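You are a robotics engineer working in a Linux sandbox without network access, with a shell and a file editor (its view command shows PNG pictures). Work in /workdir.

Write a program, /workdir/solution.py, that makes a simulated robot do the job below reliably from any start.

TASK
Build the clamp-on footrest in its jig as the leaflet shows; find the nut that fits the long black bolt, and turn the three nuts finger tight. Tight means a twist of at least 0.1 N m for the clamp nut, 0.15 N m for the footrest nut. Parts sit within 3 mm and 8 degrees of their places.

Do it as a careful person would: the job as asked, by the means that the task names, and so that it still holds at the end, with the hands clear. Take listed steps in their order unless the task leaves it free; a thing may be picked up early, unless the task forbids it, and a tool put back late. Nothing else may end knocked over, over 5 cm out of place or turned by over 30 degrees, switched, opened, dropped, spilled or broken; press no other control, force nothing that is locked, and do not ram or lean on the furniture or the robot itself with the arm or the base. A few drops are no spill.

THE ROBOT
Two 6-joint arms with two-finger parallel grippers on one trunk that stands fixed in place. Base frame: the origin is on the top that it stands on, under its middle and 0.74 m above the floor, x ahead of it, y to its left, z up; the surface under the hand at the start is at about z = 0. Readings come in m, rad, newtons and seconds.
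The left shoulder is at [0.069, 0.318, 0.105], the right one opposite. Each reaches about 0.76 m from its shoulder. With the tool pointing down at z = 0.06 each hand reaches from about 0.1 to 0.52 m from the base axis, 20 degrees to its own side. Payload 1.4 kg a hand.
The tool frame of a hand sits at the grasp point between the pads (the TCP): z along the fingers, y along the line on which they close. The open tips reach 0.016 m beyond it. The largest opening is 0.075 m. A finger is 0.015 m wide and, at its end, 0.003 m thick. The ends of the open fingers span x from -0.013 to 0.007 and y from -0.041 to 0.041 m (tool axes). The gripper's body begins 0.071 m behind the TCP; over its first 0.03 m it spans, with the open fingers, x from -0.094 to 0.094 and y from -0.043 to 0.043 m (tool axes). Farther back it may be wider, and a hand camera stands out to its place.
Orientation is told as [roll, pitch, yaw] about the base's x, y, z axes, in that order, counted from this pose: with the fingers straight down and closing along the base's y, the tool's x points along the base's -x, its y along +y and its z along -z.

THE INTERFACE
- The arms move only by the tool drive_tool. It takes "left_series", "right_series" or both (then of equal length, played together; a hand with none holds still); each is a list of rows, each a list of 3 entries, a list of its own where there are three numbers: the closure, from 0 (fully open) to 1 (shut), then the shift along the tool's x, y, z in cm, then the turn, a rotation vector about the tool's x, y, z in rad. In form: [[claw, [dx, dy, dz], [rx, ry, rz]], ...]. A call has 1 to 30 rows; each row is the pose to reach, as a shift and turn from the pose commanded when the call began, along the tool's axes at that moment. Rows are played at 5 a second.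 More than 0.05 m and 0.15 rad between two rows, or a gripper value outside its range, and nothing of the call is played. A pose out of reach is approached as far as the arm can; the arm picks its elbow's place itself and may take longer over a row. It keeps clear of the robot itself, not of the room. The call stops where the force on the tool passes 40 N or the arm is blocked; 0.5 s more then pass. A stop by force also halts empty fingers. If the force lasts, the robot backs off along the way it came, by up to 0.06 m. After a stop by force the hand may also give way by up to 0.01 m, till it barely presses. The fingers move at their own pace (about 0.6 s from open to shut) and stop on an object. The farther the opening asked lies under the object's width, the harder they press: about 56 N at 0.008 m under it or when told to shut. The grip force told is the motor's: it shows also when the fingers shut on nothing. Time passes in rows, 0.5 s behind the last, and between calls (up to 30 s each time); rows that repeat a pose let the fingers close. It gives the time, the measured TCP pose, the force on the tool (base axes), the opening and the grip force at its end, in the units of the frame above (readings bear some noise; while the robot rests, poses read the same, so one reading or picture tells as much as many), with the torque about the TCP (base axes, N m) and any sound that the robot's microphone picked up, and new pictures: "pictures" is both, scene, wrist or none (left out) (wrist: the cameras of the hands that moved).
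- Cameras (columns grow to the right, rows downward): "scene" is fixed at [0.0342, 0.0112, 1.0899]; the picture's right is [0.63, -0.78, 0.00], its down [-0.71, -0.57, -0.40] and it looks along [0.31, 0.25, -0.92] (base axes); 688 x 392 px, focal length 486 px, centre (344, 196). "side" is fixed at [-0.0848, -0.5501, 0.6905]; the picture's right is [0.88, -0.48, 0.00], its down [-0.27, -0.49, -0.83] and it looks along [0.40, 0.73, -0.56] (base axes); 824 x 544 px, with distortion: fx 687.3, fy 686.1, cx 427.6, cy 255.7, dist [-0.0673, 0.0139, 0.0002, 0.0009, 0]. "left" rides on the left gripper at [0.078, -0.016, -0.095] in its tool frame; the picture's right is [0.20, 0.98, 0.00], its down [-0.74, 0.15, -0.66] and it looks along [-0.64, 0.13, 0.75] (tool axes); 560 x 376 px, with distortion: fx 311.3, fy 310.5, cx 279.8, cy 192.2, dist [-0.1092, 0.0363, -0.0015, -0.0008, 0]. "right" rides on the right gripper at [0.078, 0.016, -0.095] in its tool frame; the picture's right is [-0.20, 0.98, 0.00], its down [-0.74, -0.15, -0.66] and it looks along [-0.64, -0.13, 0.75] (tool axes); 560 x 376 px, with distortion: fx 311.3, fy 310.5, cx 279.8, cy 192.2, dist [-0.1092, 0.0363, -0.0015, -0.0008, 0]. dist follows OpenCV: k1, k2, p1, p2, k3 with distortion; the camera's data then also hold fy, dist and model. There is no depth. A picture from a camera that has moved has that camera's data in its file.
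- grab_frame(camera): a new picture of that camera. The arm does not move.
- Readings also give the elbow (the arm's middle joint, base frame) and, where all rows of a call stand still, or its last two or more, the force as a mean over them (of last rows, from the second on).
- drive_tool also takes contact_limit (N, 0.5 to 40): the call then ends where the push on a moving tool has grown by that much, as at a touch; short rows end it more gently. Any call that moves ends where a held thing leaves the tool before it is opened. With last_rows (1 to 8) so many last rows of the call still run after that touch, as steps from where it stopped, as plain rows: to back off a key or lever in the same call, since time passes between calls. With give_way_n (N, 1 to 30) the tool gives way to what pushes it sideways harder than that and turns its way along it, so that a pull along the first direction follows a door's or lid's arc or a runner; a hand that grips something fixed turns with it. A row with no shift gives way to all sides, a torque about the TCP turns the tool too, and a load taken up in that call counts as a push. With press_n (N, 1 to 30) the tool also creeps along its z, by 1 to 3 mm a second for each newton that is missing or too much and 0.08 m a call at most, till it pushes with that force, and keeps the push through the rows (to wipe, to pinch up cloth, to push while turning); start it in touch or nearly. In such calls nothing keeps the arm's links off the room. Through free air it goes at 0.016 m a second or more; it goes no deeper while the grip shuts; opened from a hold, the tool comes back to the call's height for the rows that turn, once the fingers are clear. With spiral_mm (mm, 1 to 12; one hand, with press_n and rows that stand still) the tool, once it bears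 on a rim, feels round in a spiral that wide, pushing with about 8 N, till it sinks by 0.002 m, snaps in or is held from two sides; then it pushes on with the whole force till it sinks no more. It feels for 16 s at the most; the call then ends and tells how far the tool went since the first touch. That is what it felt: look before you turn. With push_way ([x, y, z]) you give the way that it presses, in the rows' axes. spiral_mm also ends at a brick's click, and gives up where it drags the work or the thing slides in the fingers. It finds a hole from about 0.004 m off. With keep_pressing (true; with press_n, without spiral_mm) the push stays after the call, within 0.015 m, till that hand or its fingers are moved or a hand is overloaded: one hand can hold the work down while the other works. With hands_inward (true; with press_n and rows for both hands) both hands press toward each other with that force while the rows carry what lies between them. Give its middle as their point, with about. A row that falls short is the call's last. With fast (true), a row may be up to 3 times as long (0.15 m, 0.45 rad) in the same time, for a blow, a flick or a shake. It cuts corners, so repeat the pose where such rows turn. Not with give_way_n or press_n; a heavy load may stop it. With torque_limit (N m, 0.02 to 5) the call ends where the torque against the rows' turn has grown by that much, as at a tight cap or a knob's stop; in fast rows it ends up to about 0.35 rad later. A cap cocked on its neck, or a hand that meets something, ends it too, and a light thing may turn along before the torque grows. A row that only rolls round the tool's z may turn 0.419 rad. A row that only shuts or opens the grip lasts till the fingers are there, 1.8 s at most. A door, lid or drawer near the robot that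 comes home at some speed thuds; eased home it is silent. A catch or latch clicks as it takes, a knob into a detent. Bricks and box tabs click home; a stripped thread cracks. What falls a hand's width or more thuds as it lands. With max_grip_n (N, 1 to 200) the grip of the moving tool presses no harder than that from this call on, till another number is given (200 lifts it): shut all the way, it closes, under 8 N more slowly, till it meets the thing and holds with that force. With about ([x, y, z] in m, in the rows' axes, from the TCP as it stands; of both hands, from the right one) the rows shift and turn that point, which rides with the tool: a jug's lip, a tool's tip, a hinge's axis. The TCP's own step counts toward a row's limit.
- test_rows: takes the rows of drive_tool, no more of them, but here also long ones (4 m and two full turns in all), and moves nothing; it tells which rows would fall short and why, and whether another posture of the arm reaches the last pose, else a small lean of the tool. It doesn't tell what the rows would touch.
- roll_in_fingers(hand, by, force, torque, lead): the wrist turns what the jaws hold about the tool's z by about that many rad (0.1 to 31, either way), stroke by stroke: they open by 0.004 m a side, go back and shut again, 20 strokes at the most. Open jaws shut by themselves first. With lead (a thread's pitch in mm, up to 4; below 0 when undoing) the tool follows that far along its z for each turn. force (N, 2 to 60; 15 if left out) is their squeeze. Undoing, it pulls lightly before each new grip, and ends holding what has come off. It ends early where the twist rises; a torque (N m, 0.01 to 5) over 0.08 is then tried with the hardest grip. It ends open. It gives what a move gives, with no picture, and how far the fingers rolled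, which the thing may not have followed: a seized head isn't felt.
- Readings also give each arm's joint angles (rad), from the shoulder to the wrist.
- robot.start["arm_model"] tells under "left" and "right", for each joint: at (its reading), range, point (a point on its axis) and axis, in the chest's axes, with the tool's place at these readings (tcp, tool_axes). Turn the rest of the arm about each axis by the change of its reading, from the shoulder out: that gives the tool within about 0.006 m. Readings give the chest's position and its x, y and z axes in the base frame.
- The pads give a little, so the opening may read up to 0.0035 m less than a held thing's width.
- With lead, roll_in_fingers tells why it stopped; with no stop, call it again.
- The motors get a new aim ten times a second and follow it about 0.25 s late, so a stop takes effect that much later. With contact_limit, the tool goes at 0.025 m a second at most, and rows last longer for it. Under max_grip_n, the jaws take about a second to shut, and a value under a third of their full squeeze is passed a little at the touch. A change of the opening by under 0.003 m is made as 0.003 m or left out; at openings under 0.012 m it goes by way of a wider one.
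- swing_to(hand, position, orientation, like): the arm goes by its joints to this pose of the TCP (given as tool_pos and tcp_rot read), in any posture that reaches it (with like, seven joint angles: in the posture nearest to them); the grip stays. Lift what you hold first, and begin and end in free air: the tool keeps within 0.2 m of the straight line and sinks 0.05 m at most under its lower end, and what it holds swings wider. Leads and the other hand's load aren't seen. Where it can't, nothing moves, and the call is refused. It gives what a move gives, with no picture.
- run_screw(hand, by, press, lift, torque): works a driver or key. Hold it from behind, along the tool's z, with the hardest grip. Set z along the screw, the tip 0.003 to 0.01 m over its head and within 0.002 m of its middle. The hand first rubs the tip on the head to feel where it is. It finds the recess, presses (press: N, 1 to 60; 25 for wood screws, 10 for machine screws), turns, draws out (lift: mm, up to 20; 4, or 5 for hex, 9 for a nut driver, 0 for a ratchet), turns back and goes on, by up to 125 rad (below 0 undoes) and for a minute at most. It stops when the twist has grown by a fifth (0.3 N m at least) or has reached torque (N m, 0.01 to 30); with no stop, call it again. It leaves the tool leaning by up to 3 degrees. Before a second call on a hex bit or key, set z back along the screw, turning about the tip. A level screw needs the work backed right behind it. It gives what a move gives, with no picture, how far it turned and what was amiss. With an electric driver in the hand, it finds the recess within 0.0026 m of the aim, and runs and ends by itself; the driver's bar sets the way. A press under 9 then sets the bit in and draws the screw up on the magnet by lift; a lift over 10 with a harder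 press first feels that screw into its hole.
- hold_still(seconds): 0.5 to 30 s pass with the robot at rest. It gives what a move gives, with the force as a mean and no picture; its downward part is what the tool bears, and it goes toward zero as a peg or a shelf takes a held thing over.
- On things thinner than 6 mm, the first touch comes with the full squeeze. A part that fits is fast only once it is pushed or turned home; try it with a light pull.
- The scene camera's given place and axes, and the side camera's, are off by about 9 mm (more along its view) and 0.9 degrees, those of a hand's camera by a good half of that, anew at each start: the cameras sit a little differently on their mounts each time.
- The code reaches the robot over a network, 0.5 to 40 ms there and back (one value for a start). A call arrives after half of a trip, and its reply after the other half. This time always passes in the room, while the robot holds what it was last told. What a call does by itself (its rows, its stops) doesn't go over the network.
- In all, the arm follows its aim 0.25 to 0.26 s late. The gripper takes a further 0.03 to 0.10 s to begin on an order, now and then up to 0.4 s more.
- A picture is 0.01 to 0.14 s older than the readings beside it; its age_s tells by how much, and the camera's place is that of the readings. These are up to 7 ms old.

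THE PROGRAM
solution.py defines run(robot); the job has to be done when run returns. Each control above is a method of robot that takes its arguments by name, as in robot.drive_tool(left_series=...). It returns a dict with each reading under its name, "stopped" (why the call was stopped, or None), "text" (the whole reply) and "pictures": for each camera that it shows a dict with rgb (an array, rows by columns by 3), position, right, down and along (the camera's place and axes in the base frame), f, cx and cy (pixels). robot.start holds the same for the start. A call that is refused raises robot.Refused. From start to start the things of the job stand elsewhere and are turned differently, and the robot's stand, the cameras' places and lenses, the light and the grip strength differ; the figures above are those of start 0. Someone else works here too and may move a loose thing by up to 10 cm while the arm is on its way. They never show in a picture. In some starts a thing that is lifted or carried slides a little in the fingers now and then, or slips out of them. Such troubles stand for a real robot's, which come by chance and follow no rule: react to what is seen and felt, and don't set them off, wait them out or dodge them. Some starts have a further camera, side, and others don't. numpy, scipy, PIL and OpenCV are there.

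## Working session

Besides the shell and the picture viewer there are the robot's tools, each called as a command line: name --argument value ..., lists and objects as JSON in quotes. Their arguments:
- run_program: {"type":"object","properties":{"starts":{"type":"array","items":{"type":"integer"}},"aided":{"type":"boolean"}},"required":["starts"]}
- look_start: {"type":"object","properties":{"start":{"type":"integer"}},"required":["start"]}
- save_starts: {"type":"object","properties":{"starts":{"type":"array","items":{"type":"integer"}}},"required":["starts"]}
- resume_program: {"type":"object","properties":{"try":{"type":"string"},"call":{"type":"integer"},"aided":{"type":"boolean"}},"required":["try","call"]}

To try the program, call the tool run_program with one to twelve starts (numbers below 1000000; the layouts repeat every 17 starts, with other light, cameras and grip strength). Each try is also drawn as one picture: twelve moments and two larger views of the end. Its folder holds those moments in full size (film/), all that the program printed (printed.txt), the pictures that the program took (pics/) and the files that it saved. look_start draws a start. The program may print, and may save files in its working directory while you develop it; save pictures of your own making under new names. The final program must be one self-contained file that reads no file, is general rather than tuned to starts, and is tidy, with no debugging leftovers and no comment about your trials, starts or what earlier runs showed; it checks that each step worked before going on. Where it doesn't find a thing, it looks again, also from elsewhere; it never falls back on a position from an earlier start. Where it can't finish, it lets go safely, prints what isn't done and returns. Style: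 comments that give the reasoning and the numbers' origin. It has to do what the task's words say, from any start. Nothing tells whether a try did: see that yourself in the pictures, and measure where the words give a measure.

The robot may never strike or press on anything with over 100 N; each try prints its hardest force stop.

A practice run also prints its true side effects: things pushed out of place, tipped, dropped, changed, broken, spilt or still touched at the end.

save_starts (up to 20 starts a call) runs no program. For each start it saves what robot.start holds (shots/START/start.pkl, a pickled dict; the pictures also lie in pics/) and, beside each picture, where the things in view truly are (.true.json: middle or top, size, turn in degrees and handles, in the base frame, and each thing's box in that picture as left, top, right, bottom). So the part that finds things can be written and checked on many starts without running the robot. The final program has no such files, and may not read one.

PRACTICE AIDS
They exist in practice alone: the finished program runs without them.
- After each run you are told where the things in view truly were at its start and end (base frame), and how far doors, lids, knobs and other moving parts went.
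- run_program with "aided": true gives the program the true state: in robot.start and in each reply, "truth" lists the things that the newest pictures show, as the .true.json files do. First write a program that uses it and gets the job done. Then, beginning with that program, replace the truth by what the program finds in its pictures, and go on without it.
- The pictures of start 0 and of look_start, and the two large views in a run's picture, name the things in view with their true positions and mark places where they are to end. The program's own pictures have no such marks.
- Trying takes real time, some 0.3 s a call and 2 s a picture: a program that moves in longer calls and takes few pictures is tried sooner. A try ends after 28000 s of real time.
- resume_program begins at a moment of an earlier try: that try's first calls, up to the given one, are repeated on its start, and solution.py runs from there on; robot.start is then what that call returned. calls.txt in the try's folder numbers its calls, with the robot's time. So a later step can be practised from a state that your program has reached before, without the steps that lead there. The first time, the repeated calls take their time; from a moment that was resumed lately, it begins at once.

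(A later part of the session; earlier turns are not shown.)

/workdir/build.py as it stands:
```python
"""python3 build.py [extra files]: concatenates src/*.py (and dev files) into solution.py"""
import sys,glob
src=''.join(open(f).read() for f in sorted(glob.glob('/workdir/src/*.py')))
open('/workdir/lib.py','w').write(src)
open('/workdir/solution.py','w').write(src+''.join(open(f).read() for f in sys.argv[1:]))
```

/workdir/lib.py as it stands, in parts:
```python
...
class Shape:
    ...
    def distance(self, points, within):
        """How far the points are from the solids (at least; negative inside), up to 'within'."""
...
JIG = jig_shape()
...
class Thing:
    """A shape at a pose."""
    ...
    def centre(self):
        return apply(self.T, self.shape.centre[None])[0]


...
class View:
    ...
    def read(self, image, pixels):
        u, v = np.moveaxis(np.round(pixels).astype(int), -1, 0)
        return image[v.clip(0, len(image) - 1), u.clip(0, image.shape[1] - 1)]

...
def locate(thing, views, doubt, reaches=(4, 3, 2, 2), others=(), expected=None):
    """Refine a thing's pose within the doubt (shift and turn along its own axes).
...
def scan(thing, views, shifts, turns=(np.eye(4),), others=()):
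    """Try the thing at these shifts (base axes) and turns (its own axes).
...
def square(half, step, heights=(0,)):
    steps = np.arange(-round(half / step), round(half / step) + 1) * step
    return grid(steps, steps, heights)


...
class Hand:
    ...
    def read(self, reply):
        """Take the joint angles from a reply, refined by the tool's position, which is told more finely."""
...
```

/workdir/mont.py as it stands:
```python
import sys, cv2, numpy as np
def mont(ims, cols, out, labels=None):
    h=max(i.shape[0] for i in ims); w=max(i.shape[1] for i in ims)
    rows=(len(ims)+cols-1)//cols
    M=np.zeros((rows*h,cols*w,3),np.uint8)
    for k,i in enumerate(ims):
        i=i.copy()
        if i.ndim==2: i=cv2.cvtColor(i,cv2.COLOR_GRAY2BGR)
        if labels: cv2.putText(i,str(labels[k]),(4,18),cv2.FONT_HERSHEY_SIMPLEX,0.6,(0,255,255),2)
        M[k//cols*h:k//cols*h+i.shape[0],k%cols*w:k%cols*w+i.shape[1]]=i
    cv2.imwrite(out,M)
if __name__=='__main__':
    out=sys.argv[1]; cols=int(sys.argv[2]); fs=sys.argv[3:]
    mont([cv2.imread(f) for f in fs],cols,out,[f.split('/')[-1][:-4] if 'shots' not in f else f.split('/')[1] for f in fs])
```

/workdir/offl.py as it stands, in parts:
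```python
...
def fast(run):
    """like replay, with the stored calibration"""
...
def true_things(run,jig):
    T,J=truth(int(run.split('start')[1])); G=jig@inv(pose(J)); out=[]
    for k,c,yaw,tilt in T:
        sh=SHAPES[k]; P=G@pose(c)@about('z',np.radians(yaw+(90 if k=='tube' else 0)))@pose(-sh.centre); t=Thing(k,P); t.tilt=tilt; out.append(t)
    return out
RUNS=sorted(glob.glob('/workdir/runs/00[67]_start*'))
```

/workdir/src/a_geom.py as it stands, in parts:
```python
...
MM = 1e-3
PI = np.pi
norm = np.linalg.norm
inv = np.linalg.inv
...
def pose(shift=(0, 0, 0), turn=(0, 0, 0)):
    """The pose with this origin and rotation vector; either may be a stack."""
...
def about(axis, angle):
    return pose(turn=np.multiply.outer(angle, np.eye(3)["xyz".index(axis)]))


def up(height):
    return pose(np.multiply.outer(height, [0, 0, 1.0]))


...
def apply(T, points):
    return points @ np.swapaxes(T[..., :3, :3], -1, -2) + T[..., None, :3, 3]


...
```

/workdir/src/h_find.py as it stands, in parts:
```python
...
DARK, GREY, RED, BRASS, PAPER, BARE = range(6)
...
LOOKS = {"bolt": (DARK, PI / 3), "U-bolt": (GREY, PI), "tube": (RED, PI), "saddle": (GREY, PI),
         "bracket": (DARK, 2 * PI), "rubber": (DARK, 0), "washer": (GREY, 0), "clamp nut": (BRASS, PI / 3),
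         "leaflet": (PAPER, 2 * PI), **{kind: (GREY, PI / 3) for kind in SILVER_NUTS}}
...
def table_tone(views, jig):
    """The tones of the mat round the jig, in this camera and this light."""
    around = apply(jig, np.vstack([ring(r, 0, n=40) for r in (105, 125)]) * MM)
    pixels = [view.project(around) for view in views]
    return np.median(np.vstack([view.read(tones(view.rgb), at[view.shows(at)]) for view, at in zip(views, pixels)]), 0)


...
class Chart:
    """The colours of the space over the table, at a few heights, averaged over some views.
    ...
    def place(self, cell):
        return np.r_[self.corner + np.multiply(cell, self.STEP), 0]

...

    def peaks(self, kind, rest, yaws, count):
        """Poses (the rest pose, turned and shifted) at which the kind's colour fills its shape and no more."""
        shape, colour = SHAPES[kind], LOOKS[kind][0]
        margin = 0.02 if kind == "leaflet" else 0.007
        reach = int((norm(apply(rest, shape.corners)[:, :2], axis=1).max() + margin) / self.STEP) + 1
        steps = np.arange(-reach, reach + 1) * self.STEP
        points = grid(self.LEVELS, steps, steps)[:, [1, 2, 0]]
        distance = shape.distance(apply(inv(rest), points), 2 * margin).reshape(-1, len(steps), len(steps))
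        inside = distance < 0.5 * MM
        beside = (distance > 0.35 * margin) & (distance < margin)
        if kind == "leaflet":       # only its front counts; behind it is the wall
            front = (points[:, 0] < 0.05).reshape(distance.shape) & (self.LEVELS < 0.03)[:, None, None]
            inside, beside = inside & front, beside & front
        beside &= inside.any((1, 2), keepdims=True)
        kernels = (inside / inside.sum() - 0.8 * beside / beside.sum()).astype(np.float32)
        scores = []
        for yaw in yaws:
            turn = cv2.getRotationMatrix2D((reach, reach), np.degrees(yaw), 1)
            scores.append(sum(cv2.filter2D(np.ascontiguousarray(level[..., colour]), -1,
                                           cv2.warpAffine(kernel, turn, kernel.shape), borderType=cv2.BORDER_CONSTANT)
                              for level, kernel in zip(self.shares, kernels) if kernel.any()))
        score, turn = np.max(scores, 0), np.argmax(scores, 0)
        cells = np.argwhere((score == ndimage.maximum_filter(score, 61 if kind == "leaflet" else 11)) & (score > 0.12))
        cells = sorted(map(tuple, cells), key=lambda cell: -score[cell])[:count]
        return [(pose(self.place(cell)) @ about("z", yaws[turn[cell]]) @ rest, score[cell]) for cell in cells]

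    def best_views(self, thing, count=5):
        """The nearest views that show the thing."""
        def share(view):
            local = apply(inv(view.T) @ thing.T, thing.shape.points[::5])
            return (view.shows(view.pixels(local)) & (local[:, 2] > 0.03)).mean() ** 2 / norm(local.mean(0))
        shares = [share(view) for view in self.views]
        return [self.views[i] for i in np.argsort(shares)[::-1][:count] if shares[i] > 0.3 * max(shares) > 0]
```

View /workdir/v/a.png

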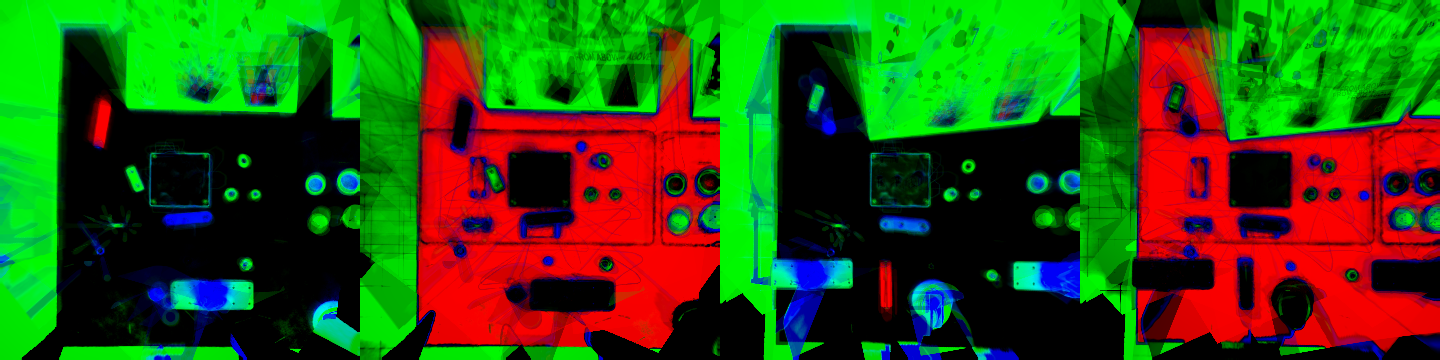

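```bash
cd /workdir; python3 - <<'E'
s=open('src/h_find.py').read()
s=s.replace('''    def peaks(self, kind, rest, yaws, count):
        """Poses (the rest pose, turned and shifted) at which the kind's colour fills its shape and no more."""''','''    def peaks(self, kind, rest, yaws, count, known=()):
        """Poses (the rest pose, turned and shifted) at which the kind's colour fills its shape and no more.

        They lie where bare table is near, and outside of the known things.
        """''')
s=s.replace("- 0.8 * beside / beside.sum()","- beside / beside.sum()")
s=s.replace('''        cells = np.argwhere((score == ndimage.maximum_filter(score, 61 if kind == "leaflet" else 11)) & (score > 0.12))
        cells = sorted(map(tuple, cells), key=lambda cell: -score[cell])[:count]
        return [(pose(self.place(cell)) @ about("z", yaws[turn[cell]]) @ rest, score[cell]) for cell in cells]
''','''        score *= ndimage.uniform_filter(self.shares[0, ..., BARE], 33) > 0.12
        cells = np.argwhere((score == ndimage.maximum_filter(score, 61 if kind == "leaflet" else 9)) & (score > 0.1))
        found = []
        for cell in sorted(map(tuple, cells), key=lambda cell: -score[cell]):
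            thing = Thing(kind, pose(self.place(cell)) @ about("z", yaws[turn[cell]]) @ rest)
            foot = thing.centre[None] * (1, 1, 0) + (0, 0, 0.003)
            if all(other.shape.distance(apply(inv(other.T), foot), 0.01) > 0.002 for other in known):
                found.append((thing, score[cell]))
            if len(found) == count:
                break
        return found
''')
open('src/h_find.py','w').write(s)
E
python3 build.py; cat > t.py <<'E'
from offl import *
REST={k:np.eye(4) for k in LOOKS}; REST['tube']=up(.014); REST['U-bolt']=up(.003); REST['bracket']=up(.006)
for run in RUNS:
    B,h,V,jig=fast(run); TT=true_things(run,jig); tab=table_tone(V[:10],jig)
    for v in V: v.table=tab
    t0=time.time(); C=Chart(V,jig[:3,3],0.45); o=[]
    known=B.fixed+[Thing('jig',jig,JIG)]
    known+=[t for t,s in C.peaks('leaflet',np.eye(4),np.arange(-.24,.25,.03),6) if t.T[0,3]>0.33 and s>0.3]
    for k in LOOKS:
        if k in('oversize nut','undersize nut','leaflet'): continue
        per=LOOKS[k][1]; yaws=[0] if per<2 else np.arange(0,PI,PI/16)
        R=[]
        for t,s in C.peaks(k,REST[k],yaws,10,known):
            W=C.best_views(t,4)
            turns=about('z',[0]) if per==0 else about('z',np.arange(0,PI/3,PI/12)) if per<2 else about('z',np.arange(-.1,.11,.05))
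            if k=='bracket': turns=np.concatenate([turns,turns@about('z',PI)])
            t.T,e=scan(t,W,square(6*MM,1*MM,(0,) if k not in('bracket','washer') else np.array([-6,-3,0,4] if k=='bracket' else [0,5,10])*MM),turns)
            if k in('bracket','washer') and e>0.12:
                t.T,f=locate(t,W,[.003]*3+[.3,.3,.05],(5,4,3,3,2,2))
            elif e>0.12: t.T,f=locate(t,W,[.002,.002,.001,0,0,.1],(2,2))
            e=scan(t,W,np.zeros((1,3)))[1]
            R.append((e,s,t))
        R.sort(key=lambda r:-r[0]-r[1]*0.5); true=[t for t in TT if t.kind==k]
        good=[min(norm((r[2].centre-t.centre)[:2]) for t in true)<0.008 for r in R]
        g=['%.2f/%.2f'%r[:2] for r,ok in zip(R,good) if ok][:len(true)]; b=[r for r,ok in zip(R,good) if not ok][:1]
        who=lambda r:min(TT,key=lambda t:norm(t.centre-r[2].centre))
        o.append('%s%s %s|%s'%('' if all(good[:len(true)]) else '**',k[:4],','.join(g),''.join('%.2f/%.2f'%r[:2]+(who(r).kind[:3] if norm((who(r).centre-r[2].centre)[:2])<.03 else '') for r in b)))
    print(run[-2:],'%.0fs'%(time.time()-t0),' '.join(o))
E
python3 t.py
```

```text
t0 8s bolt 0.71/0.34|0.27/0.33 U-bo 0.54/0.48|0.27/0.35 tube 0.79/0.52| sadd 0.83/0.73|0.25/0.56 brac 0.58/0.64|0.38/0.28 rubb 0.84/0.49|0.81/0.19 wash 0.69/0.65|0.57/0.65ove clam 0.47/0.53,0.33/0.57|0.14/0.41 foot 0.56/0.45|0.45/0.54und
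15 8s **bolt |0.25/0.27 U-bo 0.46/0.45|0.45/0.29 tube 0.84/0.56| **sadd 0.42/0.53|0.47/0.45 brac 0.72/0.54|0.32/0.47 rubb 0.58/0.52|0.54/0.21 wash 0.72/0.73|0.40/0.64ove clam 0.39/0.52,0.28/0.63|0.31/0.41 foot 0.46/0.48|0.47/0.42ove
t1 9s bolt 0.67/0.23|0.39/0.25 U-bo 0.38/0.42|0.21/0.35 tube 0.78/0.51| sadd 0.59/0.74|0.34/0.45 brac 0.71/0.64|0.20/0.27 rubb 0.61/0.53|0.27/0.49 wash 0.78/0.72|0.58/0.60ove clam 0.39/0.42,0.33/0.55|0.25/0.26 foot 0.61/0.44|0.41/0.50und
10 8s bolt 0.64/0.30|0.33/0.28 U-bo 0.45/0.47|0.51/0.29 tube 0.88/0.61| sadd 0.57/0.72|0.28/0.46 brac 0.74/0.52|0.67/0.26 rubb 0.59/0.51|0.16/0.36 wash 0.67/0.74|0.45/0.64ove clam 0.39/0.60,0.39/0.45|0.29/0.28bol foot 0.47/0.47|0.39/0.48und
12 8s bolt 0.53/0.27|0.34/0.22 **U-bo 0.32/0.48|0.49/0.36 tube 0.79/0.60| sadd 0.80/0.66|0.25/0.61 brac 0.69/0.70|0.21/0.21 rubb 0.53/0.55|0.41/0.23 wash 0.54/0.67|0.41/0.67ove clam 0.32/0.59,0.27/0.59|0.28/0.29 **foot 0.42/0.48|0.46/0.56und
13 8s bolt 0.68/0.27|0.25/0.22 U-bo 0.39/0.39|0.35/0.37 tube 0.77/0.56| sadd 0.66/0.69|0.27/0.47 brac 0.81/0.63|0.40/0.25 rubb 0.73/0.52|0.29/0.48 wash 0.72/0.69|0.52/0.62ove clam 0.34/0.53,0.29/0.58|0.17/0.43 **foot |0.46/0.54und
16 8s bolt 0.61/0.26|0.29/0.24 U-bo 0.51/0.50|0.51/0.40 tube 0.81/0.59| sadd 0.74/0.76|0.34/0.46 brac 0.72/0.59|0.31/0.37 rubb 0.59/0.55|0.50/0.29 wash 0.69/0.44|0.42/0.68ove clam 0.32/0.60,0.29/0.53|0.26/0.28bol foot 0.50/0.47|0.40/0.53und
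t5 9s bolt 0.67/0.29|0.35/0.18 U-bo 0.49/0.50|0.46/0.32 tube 0.84/0.60| sadd 0.44/0.66|0.25/0.63 brac 0.82/0.63|0.23/0.25 rubb 0.69/0.50|0.74/0.25 wash 0.68/0.45|0.56/0.65ove clam 0.39/0.54,0.44/0.37|0.20/0.39 **foot |0.42/0.56und
t6 8s bolt 0.53/0.28|0.31/0.30 U-bo 0.31/0.39|0.26/0.32 tube 0.71/0.62| sadd 0.77/0.67|0.41/0.46 brac 0.66/0.68|0.23/0.31 rubb 0.74/0.52|0.12/0.38 wash 0.68/0.68|0.45/0.61ove clam 0.36/0.62,0.40/0.51|0.16/0.39 **foot 0.41/0.48|0.43/0.49und
t9 7s bolt 0.55/0.27|0.20/0.28rub U-bo 0.45/0.47|0.36/0.41 tube 0.81/0.50| sadd 0.59/0.77|0.26/0.48 brac 0.83/0.66|0.26/0.37 rubb 0.68/0.58|0.17/0.35 wash 0.79/0.59|0.61/0.65ove clam 0.36/0.62,0.31/0.59|0.15/0.41 foot 0.55/0.50|0.48/0.55und
```

```bash
cd /workdir && ls && wc -l src/*.py && cat src/a_geom.py src/b_shapes.py
```

```text
__pycache__
build.py
dev.py
edge.py
exp1.py
exp2.py
fingfit.py
jigfit.py
kin.py
kinfit.py
lib.py
mont.py
off.py
offl.py
old
partfit.py
pics
runs
shapes.py
shots
solution.py
src
start0
t.py
t2.py
truthtab.py
v
vis.py
   80 src/a_geom.py
  168 src/b_shapes.py
   75 src/c_arm.py
  177 src/d_view.py
  191 src/e_hand.py
  150 src/f_plan.py
  154 src/g_calib.py
  127 src/h_find.py
 1122 total
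"""Builds the clamp-on footrest in its jig.

The arm's readings are several degrees off, and the parts fit within half a millimetre. So the
program first calibrates the arm and its camera on the jig, and from then on measures everything
by fitting models of the parts to the edges in the hand camera's pictures: the part on the table
before each grasp, and the held part together with its seat before each insertion.

Poses are 4 x 4 matrices in the base frame, in metres. Shapes are given in millimetres.
"""
import copy
import functools
import itertools

import cv2
import numpy as np
from scipy import ndimage
from scipy.spatial import ConvexHull
from scipy.spatial.transform import Rotation

MM = 1e-3
PI = np.pi
norm = np.linalg.norm
inv = np.linalg.inv


class Trouble(Exception):
    """A step did not work out; it may be tried again."""


# ---------------------------------------------------------------------------------- geometry

def pose(shift=(0, 0, 0), turn=(0, 0, 0)):
    """The pose with this origin and rotation vector; either may be a stack."""
    shift, turn = np.broadcast_arrays(np.asarray(shift, float), np.asarray(turn, float))
    T = np.zeros(shift.shape[:-1] + (4, 4))
    T[..., :3, :3] = Rotation.from_rotvec(turn.reshape(-1, 3).copy()).as_matrix().reshape(T.shape[:-2] + (3, 3))
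    T[..., :3, 3] = shift
    T[..., 3, 3] = 1
    return T


def about(axis, angle):
    return pose(turn=np.multiply.outer(angle, np.eye(3)["xyz".index(axis)]))


def up(height):
    return pose(np.multiply.outer(height, [0, 0, 1.0]))


def turn_of(T):
    return Rotation.from_matrix(T[..., :3, :3]).as_rotvec()


def yaw_of(T):
    return np.arctan2(T[..., 1, 0], T[..., 0, 0])


def tilt_of(T):
    return np.arccos(np.clip(T[..., 2, 2], -1, 1))


def apply(T, points):
    return points @ np.swapaxes(T[..., :3, :3], -1, -2) + T[..., None, :3, 3]


def moved(T, x):
    """T shifted by x[:3] and turned about its own origin by x[3:], both along its own axes."""
    return T @ pose(x[..., :3], x[..., 3:6])


def wrap(angle, period=2 * PI):
    return (angle + period / 2) % period - period / 2


def grid(*axes):
    return np.stack(np.meshgrid(*axes, indexing="ij"), -1).reshape(-1, len(axes)).astype(float)


# The tool pointing straight down, closing along the base's y: the interface's zero orientation.
DOWN = about("y", PI)


# ---------------------------------------------------------------------------------- shapes

def ring(radius, z, x=0, y=0, n=24):
    angle = np.arange(n) * 2 * PI / n
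    return np.c_[x + radius * np.cos(angle), y + radius * np.sin(angle), np.full(n, float(z))]


def cylinder(radius, z0, z1, x=0, y=0, n=24):
    return np.vstack([ring(radius, z0, x, y, n), ring(radius, z1, x, y, n)])


def box(x0, x1, y0, y1, z0, z1):
    return grid((x0, x1), (y0, y1), (z0, z1))


class Shape:
    """Convex solids with points along their edges.

    Of smooth solids only the outline shows. Holes are drawn as loops on faces that look up, and
    lines show from the +x side.
    """

    def __init__(self, solids, holes=(), smooth=(), lines=(), step=1.2):
        self.solids = [points * MM for points in list(solids) + list(smooth)]
        self.corners = np.vstack(self.solids)
        self.planes, edges = [], []
        for k, points in enumerate(self.solids):
            hull = ConvexHull(points)
            self.planes.append(np.unique(hull.equations.round(6), axis=0))
            faces = hull.equations[:, :3]
            for f, (corners, neighbours) in enumerate(zip(hull.simplices, hull.neighbors)):
                for j, g in enumerate(neighbours):
                    cos = faces[f] @ faces[g]
                    if g > f and cos < 0.9999 and (k < len(solids) or cos > 0.8):
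                        edges.append([*points[np.delete(corners, j)], faces[f], faces[g]])
        for loop in holes:
            edges += [[a * MM, b * MM, (0, 0, 1), (0, 0, 1)] for a, b in zip(loop, np.roll(loop, 1, 0))]
        for line in lines:
            edges += [[a * MM, b * MM, (1, 0, 0), (1, 0, 0)] for a, b in zip(line, line[1:])]
        a, b, left, right = np.transpose(edges, (1, 0, 2))
        length = norm(b - a, axis=1)
        count = np.maximum(1, np.round(length / (step * MM))).astype(int)
        e = np.repeat(np.arange(len(a)), count)
        along = np.concatenate([(np.arange(n) + 0.5) / n for n in count])
        self.points = a[e] + (b - a)[e] * along[:, None]
        self.tangents = ((b - a) / length[:, None])[e]
        self.faces = np.stack([left[e], right[e]])
        cos = (left * right).sum(1)[e]
        self.sharp = (cos < 0.8) | (cos == 1)
        self.balls = [self.ball(points) for points in self.solids]
        self.centre, self.radius = self.ball(self.corners)

    @staticmethod
    def ball(points):
        centre = (points.max(0) + points.min(0)) / 2
        return centre, norm(points - centre, axis=1).max()

    def hides(self, eye, points, grow):
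        """Which points lie behind the solids, grown by so much, as seen from the eye."""
        length = norm(points - eye, axis=1)
        rays = (points - eye) / length[:, None]
        hidden = np.zeros(len(points), bool)
        for planes, (centre, radius) in zip(self.planes, self.balls):
            off = centre - eye
            k = np.flatnonzero((off @ off - (rays @ off) ** 2 < (radius + abs(grow)) ** 2) & ~hidden)
            slope = rays[k] @ planes[:, :3].T + 1e-12
            cut = (grow - planes[:, :3] @ eye - planes[:, 3]) / slope
            enter, leave = np.where(slope < 0, cut, 0).max(1), np.where(slope > 0, cut, 9).min(1)
            hidden[k] = (enter < leave) & (enter < length[k])
        return hidden

    def seen(self, eye):
        """The edge points that show from the eye: sharp edges that face it, and the outline."""
        rays = eye - self.points
        a, b = (self.faces * rays).sum(2) / norm(rays, axis=1)
        k = np.flatnonzero(np.where(self.sharp, np.maximum(a, b) > 0.05, a * b < 0))
        return k[~self.hides(eye, self.points[k], -0.15 * MM)]

    def distance(self, points, within):
        """How far the points are from the solids (at least; negative inside), up to 'within'."""
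        out = np.full(len(points), float(within))
        near = np.flatnonzero(((points - self.centre) ** 2).sum(1) < (self.radius + within) ** 2)
        for planes, (centre, radius) in zip(self.planes, self.balls):
            k = near[((points[near] - centre) ** 2).sum(1) < (radius + within) ** 2]
            out[k] = np.minimum(out[k], (points[k] @ planes[:, :3].T + planes[:, 3]).max(1))
        return out


# The sizes below were measured on the parts with the calibrated hand camera. Each part has its
# origin in the middle of its underside and its length along x; the tube's is in its middle.
LEG = 19                # half the distance between the U-bolt's legs
U_Y, POST_Y = 27.5, -44.5       # where the U-bolt and the long bolt stand in the jig
BRACKET_HOLES = ((4.5, -45.5), (4.5, -7.5), (7.4, 45.5))


def jig_shape():
    solids = [box(-63.7, 63.7, -72.15, 72.15, 0, 11.1), cylinder(17.9, 11.1, 45.8, y=POST_Y, n=32),
              cylinder(18, 45.8, 53.3, y=POST_Y, n=6)]
    for s in (-1, 1):
        solids += [box(s * 58.4, s * 60.9, U_Y - 20, U_Y + 20, 11.1, 33.3),               # a cradle's end
                   box(-8.9, 8.9, U_Y + s * 25.4, U_Y + s * 29, 11.1, 35.3)]              # a fork's back
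        for t in (-1, 1):
            solids += [box(s * 46.1, s * 58.4, U_Y + t * 14.5, U_Y + t * 20, 11.1, 32.5),  # their sides
                       box(s * 4.3, s * 8.9, U_Y + t * 15.5, U_Y + t * 25.4, 11.1, 32.4),
                       cylinder(4.3, 11.1, 14.4, s * 56, t * 64.5, 6)]                     # a screw
    return Shape(solids, [ring(12.86, 53.3, y=POST_Y, n=6)], step=2.5)


def u_bolt_shape():
    rings = [apply(about("y", a), ring(4, 0, x=LEG, n=16)) + (0, 0, 23) for a in np.linspace(0, PI, 11)]
    return Shape([cylinder(4, 60, 61, s * LEG, n=16) for s in (-1, 1)],
                 smooth=[cylinder(4, 23, 60, s * LEG, n=16) for s in (-1, 1)]
                 + [np.vstack(pair) for pair in zip(rings, rings[1:])])


def nut_shape(flange, corner, hole, height):
    return Shape([cylinder(flange, 0, 1.8), cylinder(corner, 1.8, height, n=6)], [ring(hole, height)], step=0.8)


def finger_shape():
    """The finger on the tool's +y side, with its inner face at y = 0: (z, back edge, thickness)."""
    cuts = [(14.5, -6, 2.7), (3, -14.8, 4.7), (-17, -33, 9.5), (-37, -51, 17.5), (-55, -80, 25), (-68, -94, 25)]
    layers = [box(back, 6.3, 0, thick, z, z)[::2] for z, back, thick in cuts]
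    return Shape([np.vstack(pair) for pair in zip(layers, layers[1:])])


def open_fingers_outline():
    """The open fingers' outline as their camera sees it: each one's outer front and inner back edge."""
    front = [(6.2, 22.4, -48.2), (6.3, 15.9, -32.7), (6.4, 8.5, -15.5), (6, 7, -9.4), (6.4, 4.5, 3.2), (6, 3, 13.1)]
    back = [(5, 0, 14.5), (-6.1, -0.1, 13.5), (-8.8, -0.2, 10.1), (-18.2, -0.1, 0), (-28.9, 0.7, -11.9),
            (-40.8, 1.5, -25), (-51.3, 2.2, -36.7)]
    lines = [np.add(line, (0, 37.5, 0)) * (1, s, 1) for line in (front, back) for s in (-1, 1)]
    return Shape([box(-94, -84, -10, 10, -90, -71)], lines=lines, step=2)


JIG = jig_shape()
FINGER = finger_shape()
OPEN_FINGERS = open_fingers_outline()
TIP = 14.5 * MM         # how far the fingertips reach beyond the TCP
SHAPES = {
    "bolt": Shape([cylinder(11, 0, 7.5, n=6), cylinder(6, 7.5, 105)]),
    "U-bolt": u_bolt_shape(),
    "tube": Shape([cylinder(r, -half, half, n=32)[:, [2, 0, 1]] for r, half in ((14, 52), (13.9, 55))]),
    "saddle": Shape([box(-29.1, 29.1, -11.1, 11.1, 0, 14)], [ring(4.35, 14, s * LEG) for s in (-1, 1)]),
    "bracket": Shape([np.vstack([cylinder(15, 0, 6, s * 45.5) for s in (-1, 1)])],
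                     [ring(r, 6, x) for r, x in BRACKET_HOLES]),
    "rubber": Shape([cylinder(17, 0, 72, n=32)], [ring(7.45, 72)]),
    "washer": Shape([cylinder(16, 0, 3, n=32)], [ring(7.5, 3)]),
    "clamp nut": nut_shape(8.9, 7.45, 4.3, 11),
    "footrest nut": nut_shape(13, 11, 7, 14),           # M12, as the long bolt is
    "oversize nut": nut_shape(15, 12.8, 8.4, 15),
    "undersize nut": nut_shape(11.5, 9.5, 6.2, 13),
    # A3 card that leans back at 63 degrees; its origin is in the middle of its front edge.
    "leaflet": Shape([np.array([(x, y, z) for x, z in ((0, 0), (135, 265), (193, 0)) for y in (-210, 210)], float)], step=6),
}


class Thing:
    """A shape at a pose."""

    def __init__(self, kind, T, shape=None):
        self.kind, self.T, self.shape = kind, T, shape or SHAPES[kind]

    @property
    def centre(self):
        return apply(self.T, self.shape.centre[None])[0]
```

```bash
cd /workdir && cat src/c_arm.py src/d_view.py
```

```text
# ---------------------------------------------------------------------------------- kinematics

JOINTS = [0, 1, 3, 4, 5, 6]     # the readings list seven angles, of which the third is a dummy


class Arm:
    """The arm as its readings describe it: a waist, three parallel joints, wrist tilt and roll."""

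    def __init__(self, start, side):
        model = start["arm_model"][side]
        self.limits = np.array(model["range"])[JOINTS]
        points = np.array(model["point"])[JOINTS] + start["chest position"]
        axes = np.array(model["axis"])[JOINTS]
        tool = pose(np.add(model["tcp"], start["chest position"]))
        tool[:3, :3] = np.transpose(model["tool_axes"])
        # Turned back to all angles zero, the arm stands square to the base's axes.
        self.set_joints(points, axes / norm(axes, axis=1)[:, None])
        back = self.links(-np.array(model["at"])[JOINTS])
        self.points = np.array([apply(T, p[None])[0] for T, p in zip(back, points)])
        self.points[:, 1] = self.points[0, 1]
        self.points[4:] = self.points[3, 0], self.points[0, 1], self.points[4, 2]
        self.axes = np.round([T[:3, :3] @ a for T, a in zip(back, axes)])
        self.set_joints(self.points, self.axes)
        self.tool = back[5] @ tool
        self.tool[:3, :3] = np.round(self.tool[:3, :3])
        self.base = self.points[0, :2]

    def set_joints(self, points, axes):
        self.twists = np.zeros((6, 4, 4))
        self.twists[:, :3, :3] = np.cross(np.eye(3), axes[:, None])
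        self.twists[:, :3, 3] = np.cross(points, axes)

    def links(self, q):
        """How each link has moved from where it is at all angles zero."""
        q = np.asarray(q)[..., None, None]
        T = np.eye(4) + np.sin(q) * self.twists + (1 - np.cos(q)) * (self.twists @ self.twists)
        for i in range(1, 6):
            T[..., i, :, :] = T[..., i - 1, :, :] @ T[..., i, :, :]
        return T

    def forward(self, q):
        return self.links(q)[..., 5, :, :] @ self.tool

    def inverse(self, T):
        """Joint angles with the elbow up, in closed form; NaN beyond the arm's length."""
        motion = T @ inv(self.tool)
        wrist = apply(motion, self.points[4:5])[..., 0, :]
        out = wrist[..., :2] - self.base
        waist = np.arctan2(out[..., 1], out[..., 0])
        M = about("z", -waist) @ motion
        sign = self.axes[4, 0]
        pitch = np.arctan2(sign * M[..., 0, 1], sign * M[..., 2, 1]) % (2 * PI)
        tilt = np.arccos(np.clip(M[..., 1, 1], -1, 1))
        roll = np.arctan2(sign * M[..., 1, 0], -sign * M[..., 1, 2])
        # In the arm's plane a vector is z + ix, so that a turn about y is a factor exp(i angle).
        shoulder, elbow, fore, hand = self.points[1:5, 2] + 1j * (self.points[1:5, 0] - self.base[0])
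        reach = wrist[..., 2] + 1j * norm(out, axis=-1) - (hand - fore) * np.exp(1j * pitch) - shoulder
        upper, lower = elbow - shoulder, fore - elbow
        cos = (abs(reach) ** 2 - abs(upper) ** 2 - abs(lower) ** 2) / (2 * abs(upper) * abs(lower))
        q3 = np.arccos(np.where(abs(cos) < 1, cos, np.nan)) - np.angle(lower / upper)
        q2 = np.angle(reach) - np.angle(upper + lower * np.exp(1j * q3))
        return np.stack([waist * self.axes[0, 2], q2, q3, pitch - q2 - q3, tilt, roll], -1)

    def room(self, q):
        """The least angle to a joint's limit."""
        return np.nan_to_num(np.minimum(q - self.limits[:, 0], self.limits[:, 1] - q), nan=-1).min(-1)

    def jacobian(self, q):
        """Shift and turn of the tool (base axes) for each joint."""
        L = self.links(q)
        axes = np.einsum("iab,ib->ia", L[:, :3, :3], self.axes)
        points = np.einsum("iab,ib->ia", L[:, :3, :3], self.points) + L[:, :3, 3]
        return np.vstack([np.cross(axes, (L[5] @ self.tool)[:3, 3] - points).T, axes.T])


# ---------------------------------------------------------------------------------- pictures

class View:
    """A picture with its camera; T is the camera's pose (x right, y down, z along the view)."""

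    def __init__(self, picture):
        self.rgb = np.asarray(picture["rgb"])
        self.focal = np.array([picture["f"], picture.get("fy", picture["f"])])
        self.middle = np.array([picture["cx"], picture["cy"]])
        self.lens = np.array(picture.get("dist", np.zeros(5)), float)
        self.T = pose(picture["position"], Rotation.from_matrix(
            np.transpose([picture["right"], picture["down"], picture["along"]])).as_rotvec())
        self.blind = np.zeros(self.rgb.shape[:2], bool)
        # The square root evens out edges in light and shade; two colour channels go with it.
        root = np.sqrt(self.rgb.astype(np.float32) + 8) * 16
        grey = root.mean(2)
        self.image = np.dstack([grey, (root[..., 0] - root[..., 2]) / 2, root[..., 1] - grey])

    def grain(self):
        """The direction of the edge at each pixel, as a complex number with twice its angle, up to 1 long."""
        smooth = cv2.GaussianBlur(self.image, (0, 0), 0.7)
        slope = (cv2.Sobel(smooth, cv2.CV_32F, 1, 0) + 1j * cv2.Sobel(smooth, cv2.CV_32F, 0, 1)) / 8
        return ((slope ** 2).sum(2) / ((abs(slope) ** 2).sum(2) + 3 ** 2)).astype(np.complex64)

    def pixels(self, points):
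        """Where points, given in the camera's frame, appear."""
        xy = points[..., :2] / np.maximum(points[..., 2:], 1e-3)
        x, y = np.moveaxis(np.clip(xy, -1.6, 1.6), -1, 0)
        k1, k2, p1, p2 = self.lens[:4]
        r2 = x * x + y * y
        gain = 1 + k1 * r2 + k2 * r2 * r2
        return np.stack([x * gain + 2 * p1 * x * y + p2 * (r2 + 2 * x * x),
                         y * gain + p1 * (r2 + 2 * y * y) + 2 * p2 * x * y], -1) * self.focal + self.middle

    def project(self, points):
        return self.pixels(apply(inv(self.T), points))

    def on_level(self, pixels, z):
        """Where the rays of these pixels meet the height z."""
        K = np.array([[self.focal[0], 0, self.middle[0]], [0, self.focal[1], self.middle[1]], [0, 0, 1]])
        xy = cv2.undistortPoints(np.array(pixels, float).reshape(-1, 1, 2), K, self.lens).reshape(-1, 2)
        rays = np.c_[xy, np.ones(len(xy))] @ self.T[:3, :3].T
        return self.T[:3, 3] + rays * ((z - self.T[2, 3]) / np.minimum(rays[:, 2:], -1e-3))

    def read(self, image, pixels):
        u, v = np.moveaxis(np.round(pixels).astype(int), -1, 0)
        return image[v.clip(0, len(image) - 1), u.clip(0, image.shape[1] - 1)]

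    def shows(self, pixels):
        inside = ((pixels > 3) & (pixels < np.array(self.blind.shape[::-1]) - 4)).all(-1)
        return inside & ~self.read(self.blind, pixels)

    def silhouette(self, shape, T):
        """The pixels that a shape covers, with T its pose in the camera's frame."""
        mask = np.zeros(self.blind.shape, np.uint8)
        for solid in shape.solids:
            points = apply(T, solid)
            if points[:, 2].max() > 0.01:
                hull = cv2.convexHull(np.round(self.pixels(points) * 8).astype(np.int32))
                cv2.fillConvexPoly(mask, hull, 1, cv2.LINE_8, 3)
        return mask > 0

    def edges(self, shape, T, screens=()):
        """The edge points of a shape that show: on the shape, in the picture, and their normals.

        T and the poses of the screens, which are other things that may hide it, are in the camera's frame.
        """
        k = shape.seen(inv(T)[:3, 3])
        points = apply(T, shape.points[k])
        pixels = self.pixels(points)
        keep = self.shows(pixels) & (points[:, 2] > 0.02)
        for other, S in screens:
            back = inv(S)
            keep &= ~other.hides(back[:3, 3], apply(back, points), 0.3 * MM)
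        k, points, pixels = k[keep], points[keep], pixels[keep]
        along = self.pixels(points + 1e-4 * shape.tangents[k] @ T[:3, :3].T) - pixels
        return shape.points[k], pixels, along[:, ::-1] * (-1, 1) / (norm(along, axis=1, keepdims=True) + 1e-12)

    def slopes(self, pixels, normals, offsets):
        """The picture's slope along the normals at these offsets, which are half a pixel apart."""
        steps = np.arange(offsets[0] - 1, offsets[-1] + 1.01, 0.5)
        profile = 0
        for aside in (-1.2, 0, 1.2):
            at = (pixels + aside * normals[:, ::-1] * (-1, 1))[:, None] + steps[:, None] * normals[:, None]
            profile = profile + cv2.remap(self.image, at.astype(np.float32), None, cv2.INTER_CUBIC,
                                          borderMode=cv2.BORDER_REPLICATE)
        return norm(profile[:, 4:] - profile[:, :-4], axis=2) / 6

    def match(self, pixels, normals, reach):
        """How far along each normal the likeliest edge lies, and how much to trust it."""
        offsets = np.arange(-reach, reach + 0.01, 0.5)
        slope = self.slopes(pixels, normals, offsets)
        before, at, after = slope[:, :-2], slope[:, 1:-1], slope[:, 2:]
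        merit = ((at >= before) & (at > after)) * at / (at + 4) * np.exp(-0.8 * (offsets[1:-1] / reach) ** 2)
        best = np.arange(len(pixels)), merit.argmax(1)
        a, b, c = before[best], at[best], after[best]
        offset = offsets[1:-1][best[1]] + 0.25 * np.clip((a - c) / np.minimum(a - 2 * b + c, -1e-6), -1, 1)
        return offset, (merit.max(1) > 0) * b * b / (b * b + 9)


def fit(sights, place, x, doubt, reaches, mean=None, noise=1.0):
    """Find the numbers x that lay the shapes' edges on the edges in the pictures.

    sights lists (view, shape, screens), and place(x) gives each shape's pose in its camera's frame.
    doubt is the spread of x about the mean beforehand, and noise that of an edge in pixels. Edges
    are sought within each of the reaches in turn. Returns x and the share of edges that were found.
    """
    x = np.array(x, float)
    mean = x.copy() if mean is None else mean
    weight = np.diag(np.power(doubt, -2.0))
    found = 0
    for reach in reaches:
        poses = place(x)
        change = np.array([place(x + 1e-6 * e) - poses for e in np.eye(len(x))]) / 1e-6
        rows = []
        for i, (view, shape, screens) in enumerate(sights):
            points, pixels, normals = view.edges(shape, poses[i], screens)
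            if len(points):
                at = apply(poses[i], points)
                pull = np.stack([((view.pixels(at + 1e-6 * e) - pixels) * normals).sum(1) for e in np.eye(3)], 1)
                J = np.einsum("ma,kma->mk", pull / 1e-6, apply(change[:, i], points))
                rows.append((J, *view.match(pixels, normals, reach)))
        if not rows:
            return x, 0
        J, offset, trust = map(np.concatenate, zip(*rows))
        step = np.zeros(len(x))
        for _ in range(4):      # reweighting leaves out the edges that belong to something else
            w = trust / (1 + (4 * (offset - J @ step) / reach) ** 2) / noise ** 2
            step = np.linalg.solve(J.T @ (J * w[:, None]) + weight, J.T @ (w * offset) + weight @ (mean - x))
        x += step
        found = (trust * (abs(offset - J @ step) < 0.7)).sum() / max(len(trust), 30)
    return x, found


def locate(thing, views, doubt, reaches=(4, 3, 2, 2), others=(), expected=None):
    """Refine a thing's pose within the doubt (shift and turn along its own axes).

    The doubt counts from the expected pose, if one is given. Returns the pose and the share of its edges found.
    """
    base = thing.T if expected is None else expected
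    off = inv(base) @ thing.T
    cameras = inv([view.T for view in views])
    sights = [(view, thing.shape, [(other.shape, C @ other.T) for other in others if other is not thing])
              for view, C in zip(views, cameras)]
    x, found = fit(sights, lambda x: cameras @ moved(base, x), np.r_[off[:3, 3], turn_of(off)],
                   np.maximum(doubt, 1e-6), reaches, np.zeros(6))
    return moved(base, x), found


def scan(thing, views, shifts, turns=(np.eye(4),), others=()):
    """Try the thing at these shifts (base axes) and turns (its own axes).

    Returns the best pose and its score: 1 if the pictures have an edge along all of its edges, 0 by chance.
    """
    best = thing.T, -1
    for turn in turns:
        T, total, count = thing.T @ turn, 0, 0
        centre = apply(T, thing.shape.centre[None])
        for view in views:
            camera = inv(view.T)
            _, pixels, normals = view.edges(thing.shape, camera @ T,
                                            [(other.shape, camera @ other.T) for other in others if other is not thing])
            every = slice(None, None, len(pixels) // 120 + 1)
            at = pixels[every] + (view.project(centre + shifts) - view.project(centre))[:, None]
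            agree = (view.read(view.grain, at) * (normals[every] @ (1, -1j)) ** 2).real
            total, count = total + (agree * view.shows(at)).sum(1), count + at.shape[1]
        if count and total.max() / max(count, 40) > best[1]:
            best = pose(shifts[total.argmax()]) @ T, total.max() / max(count, 40)
    return best


def square(half, step, heights=(0,)):
    steps = np.arange(-round(half / step), round(half / step) + 1) * step
    return grid(steps, steps, heights)
```

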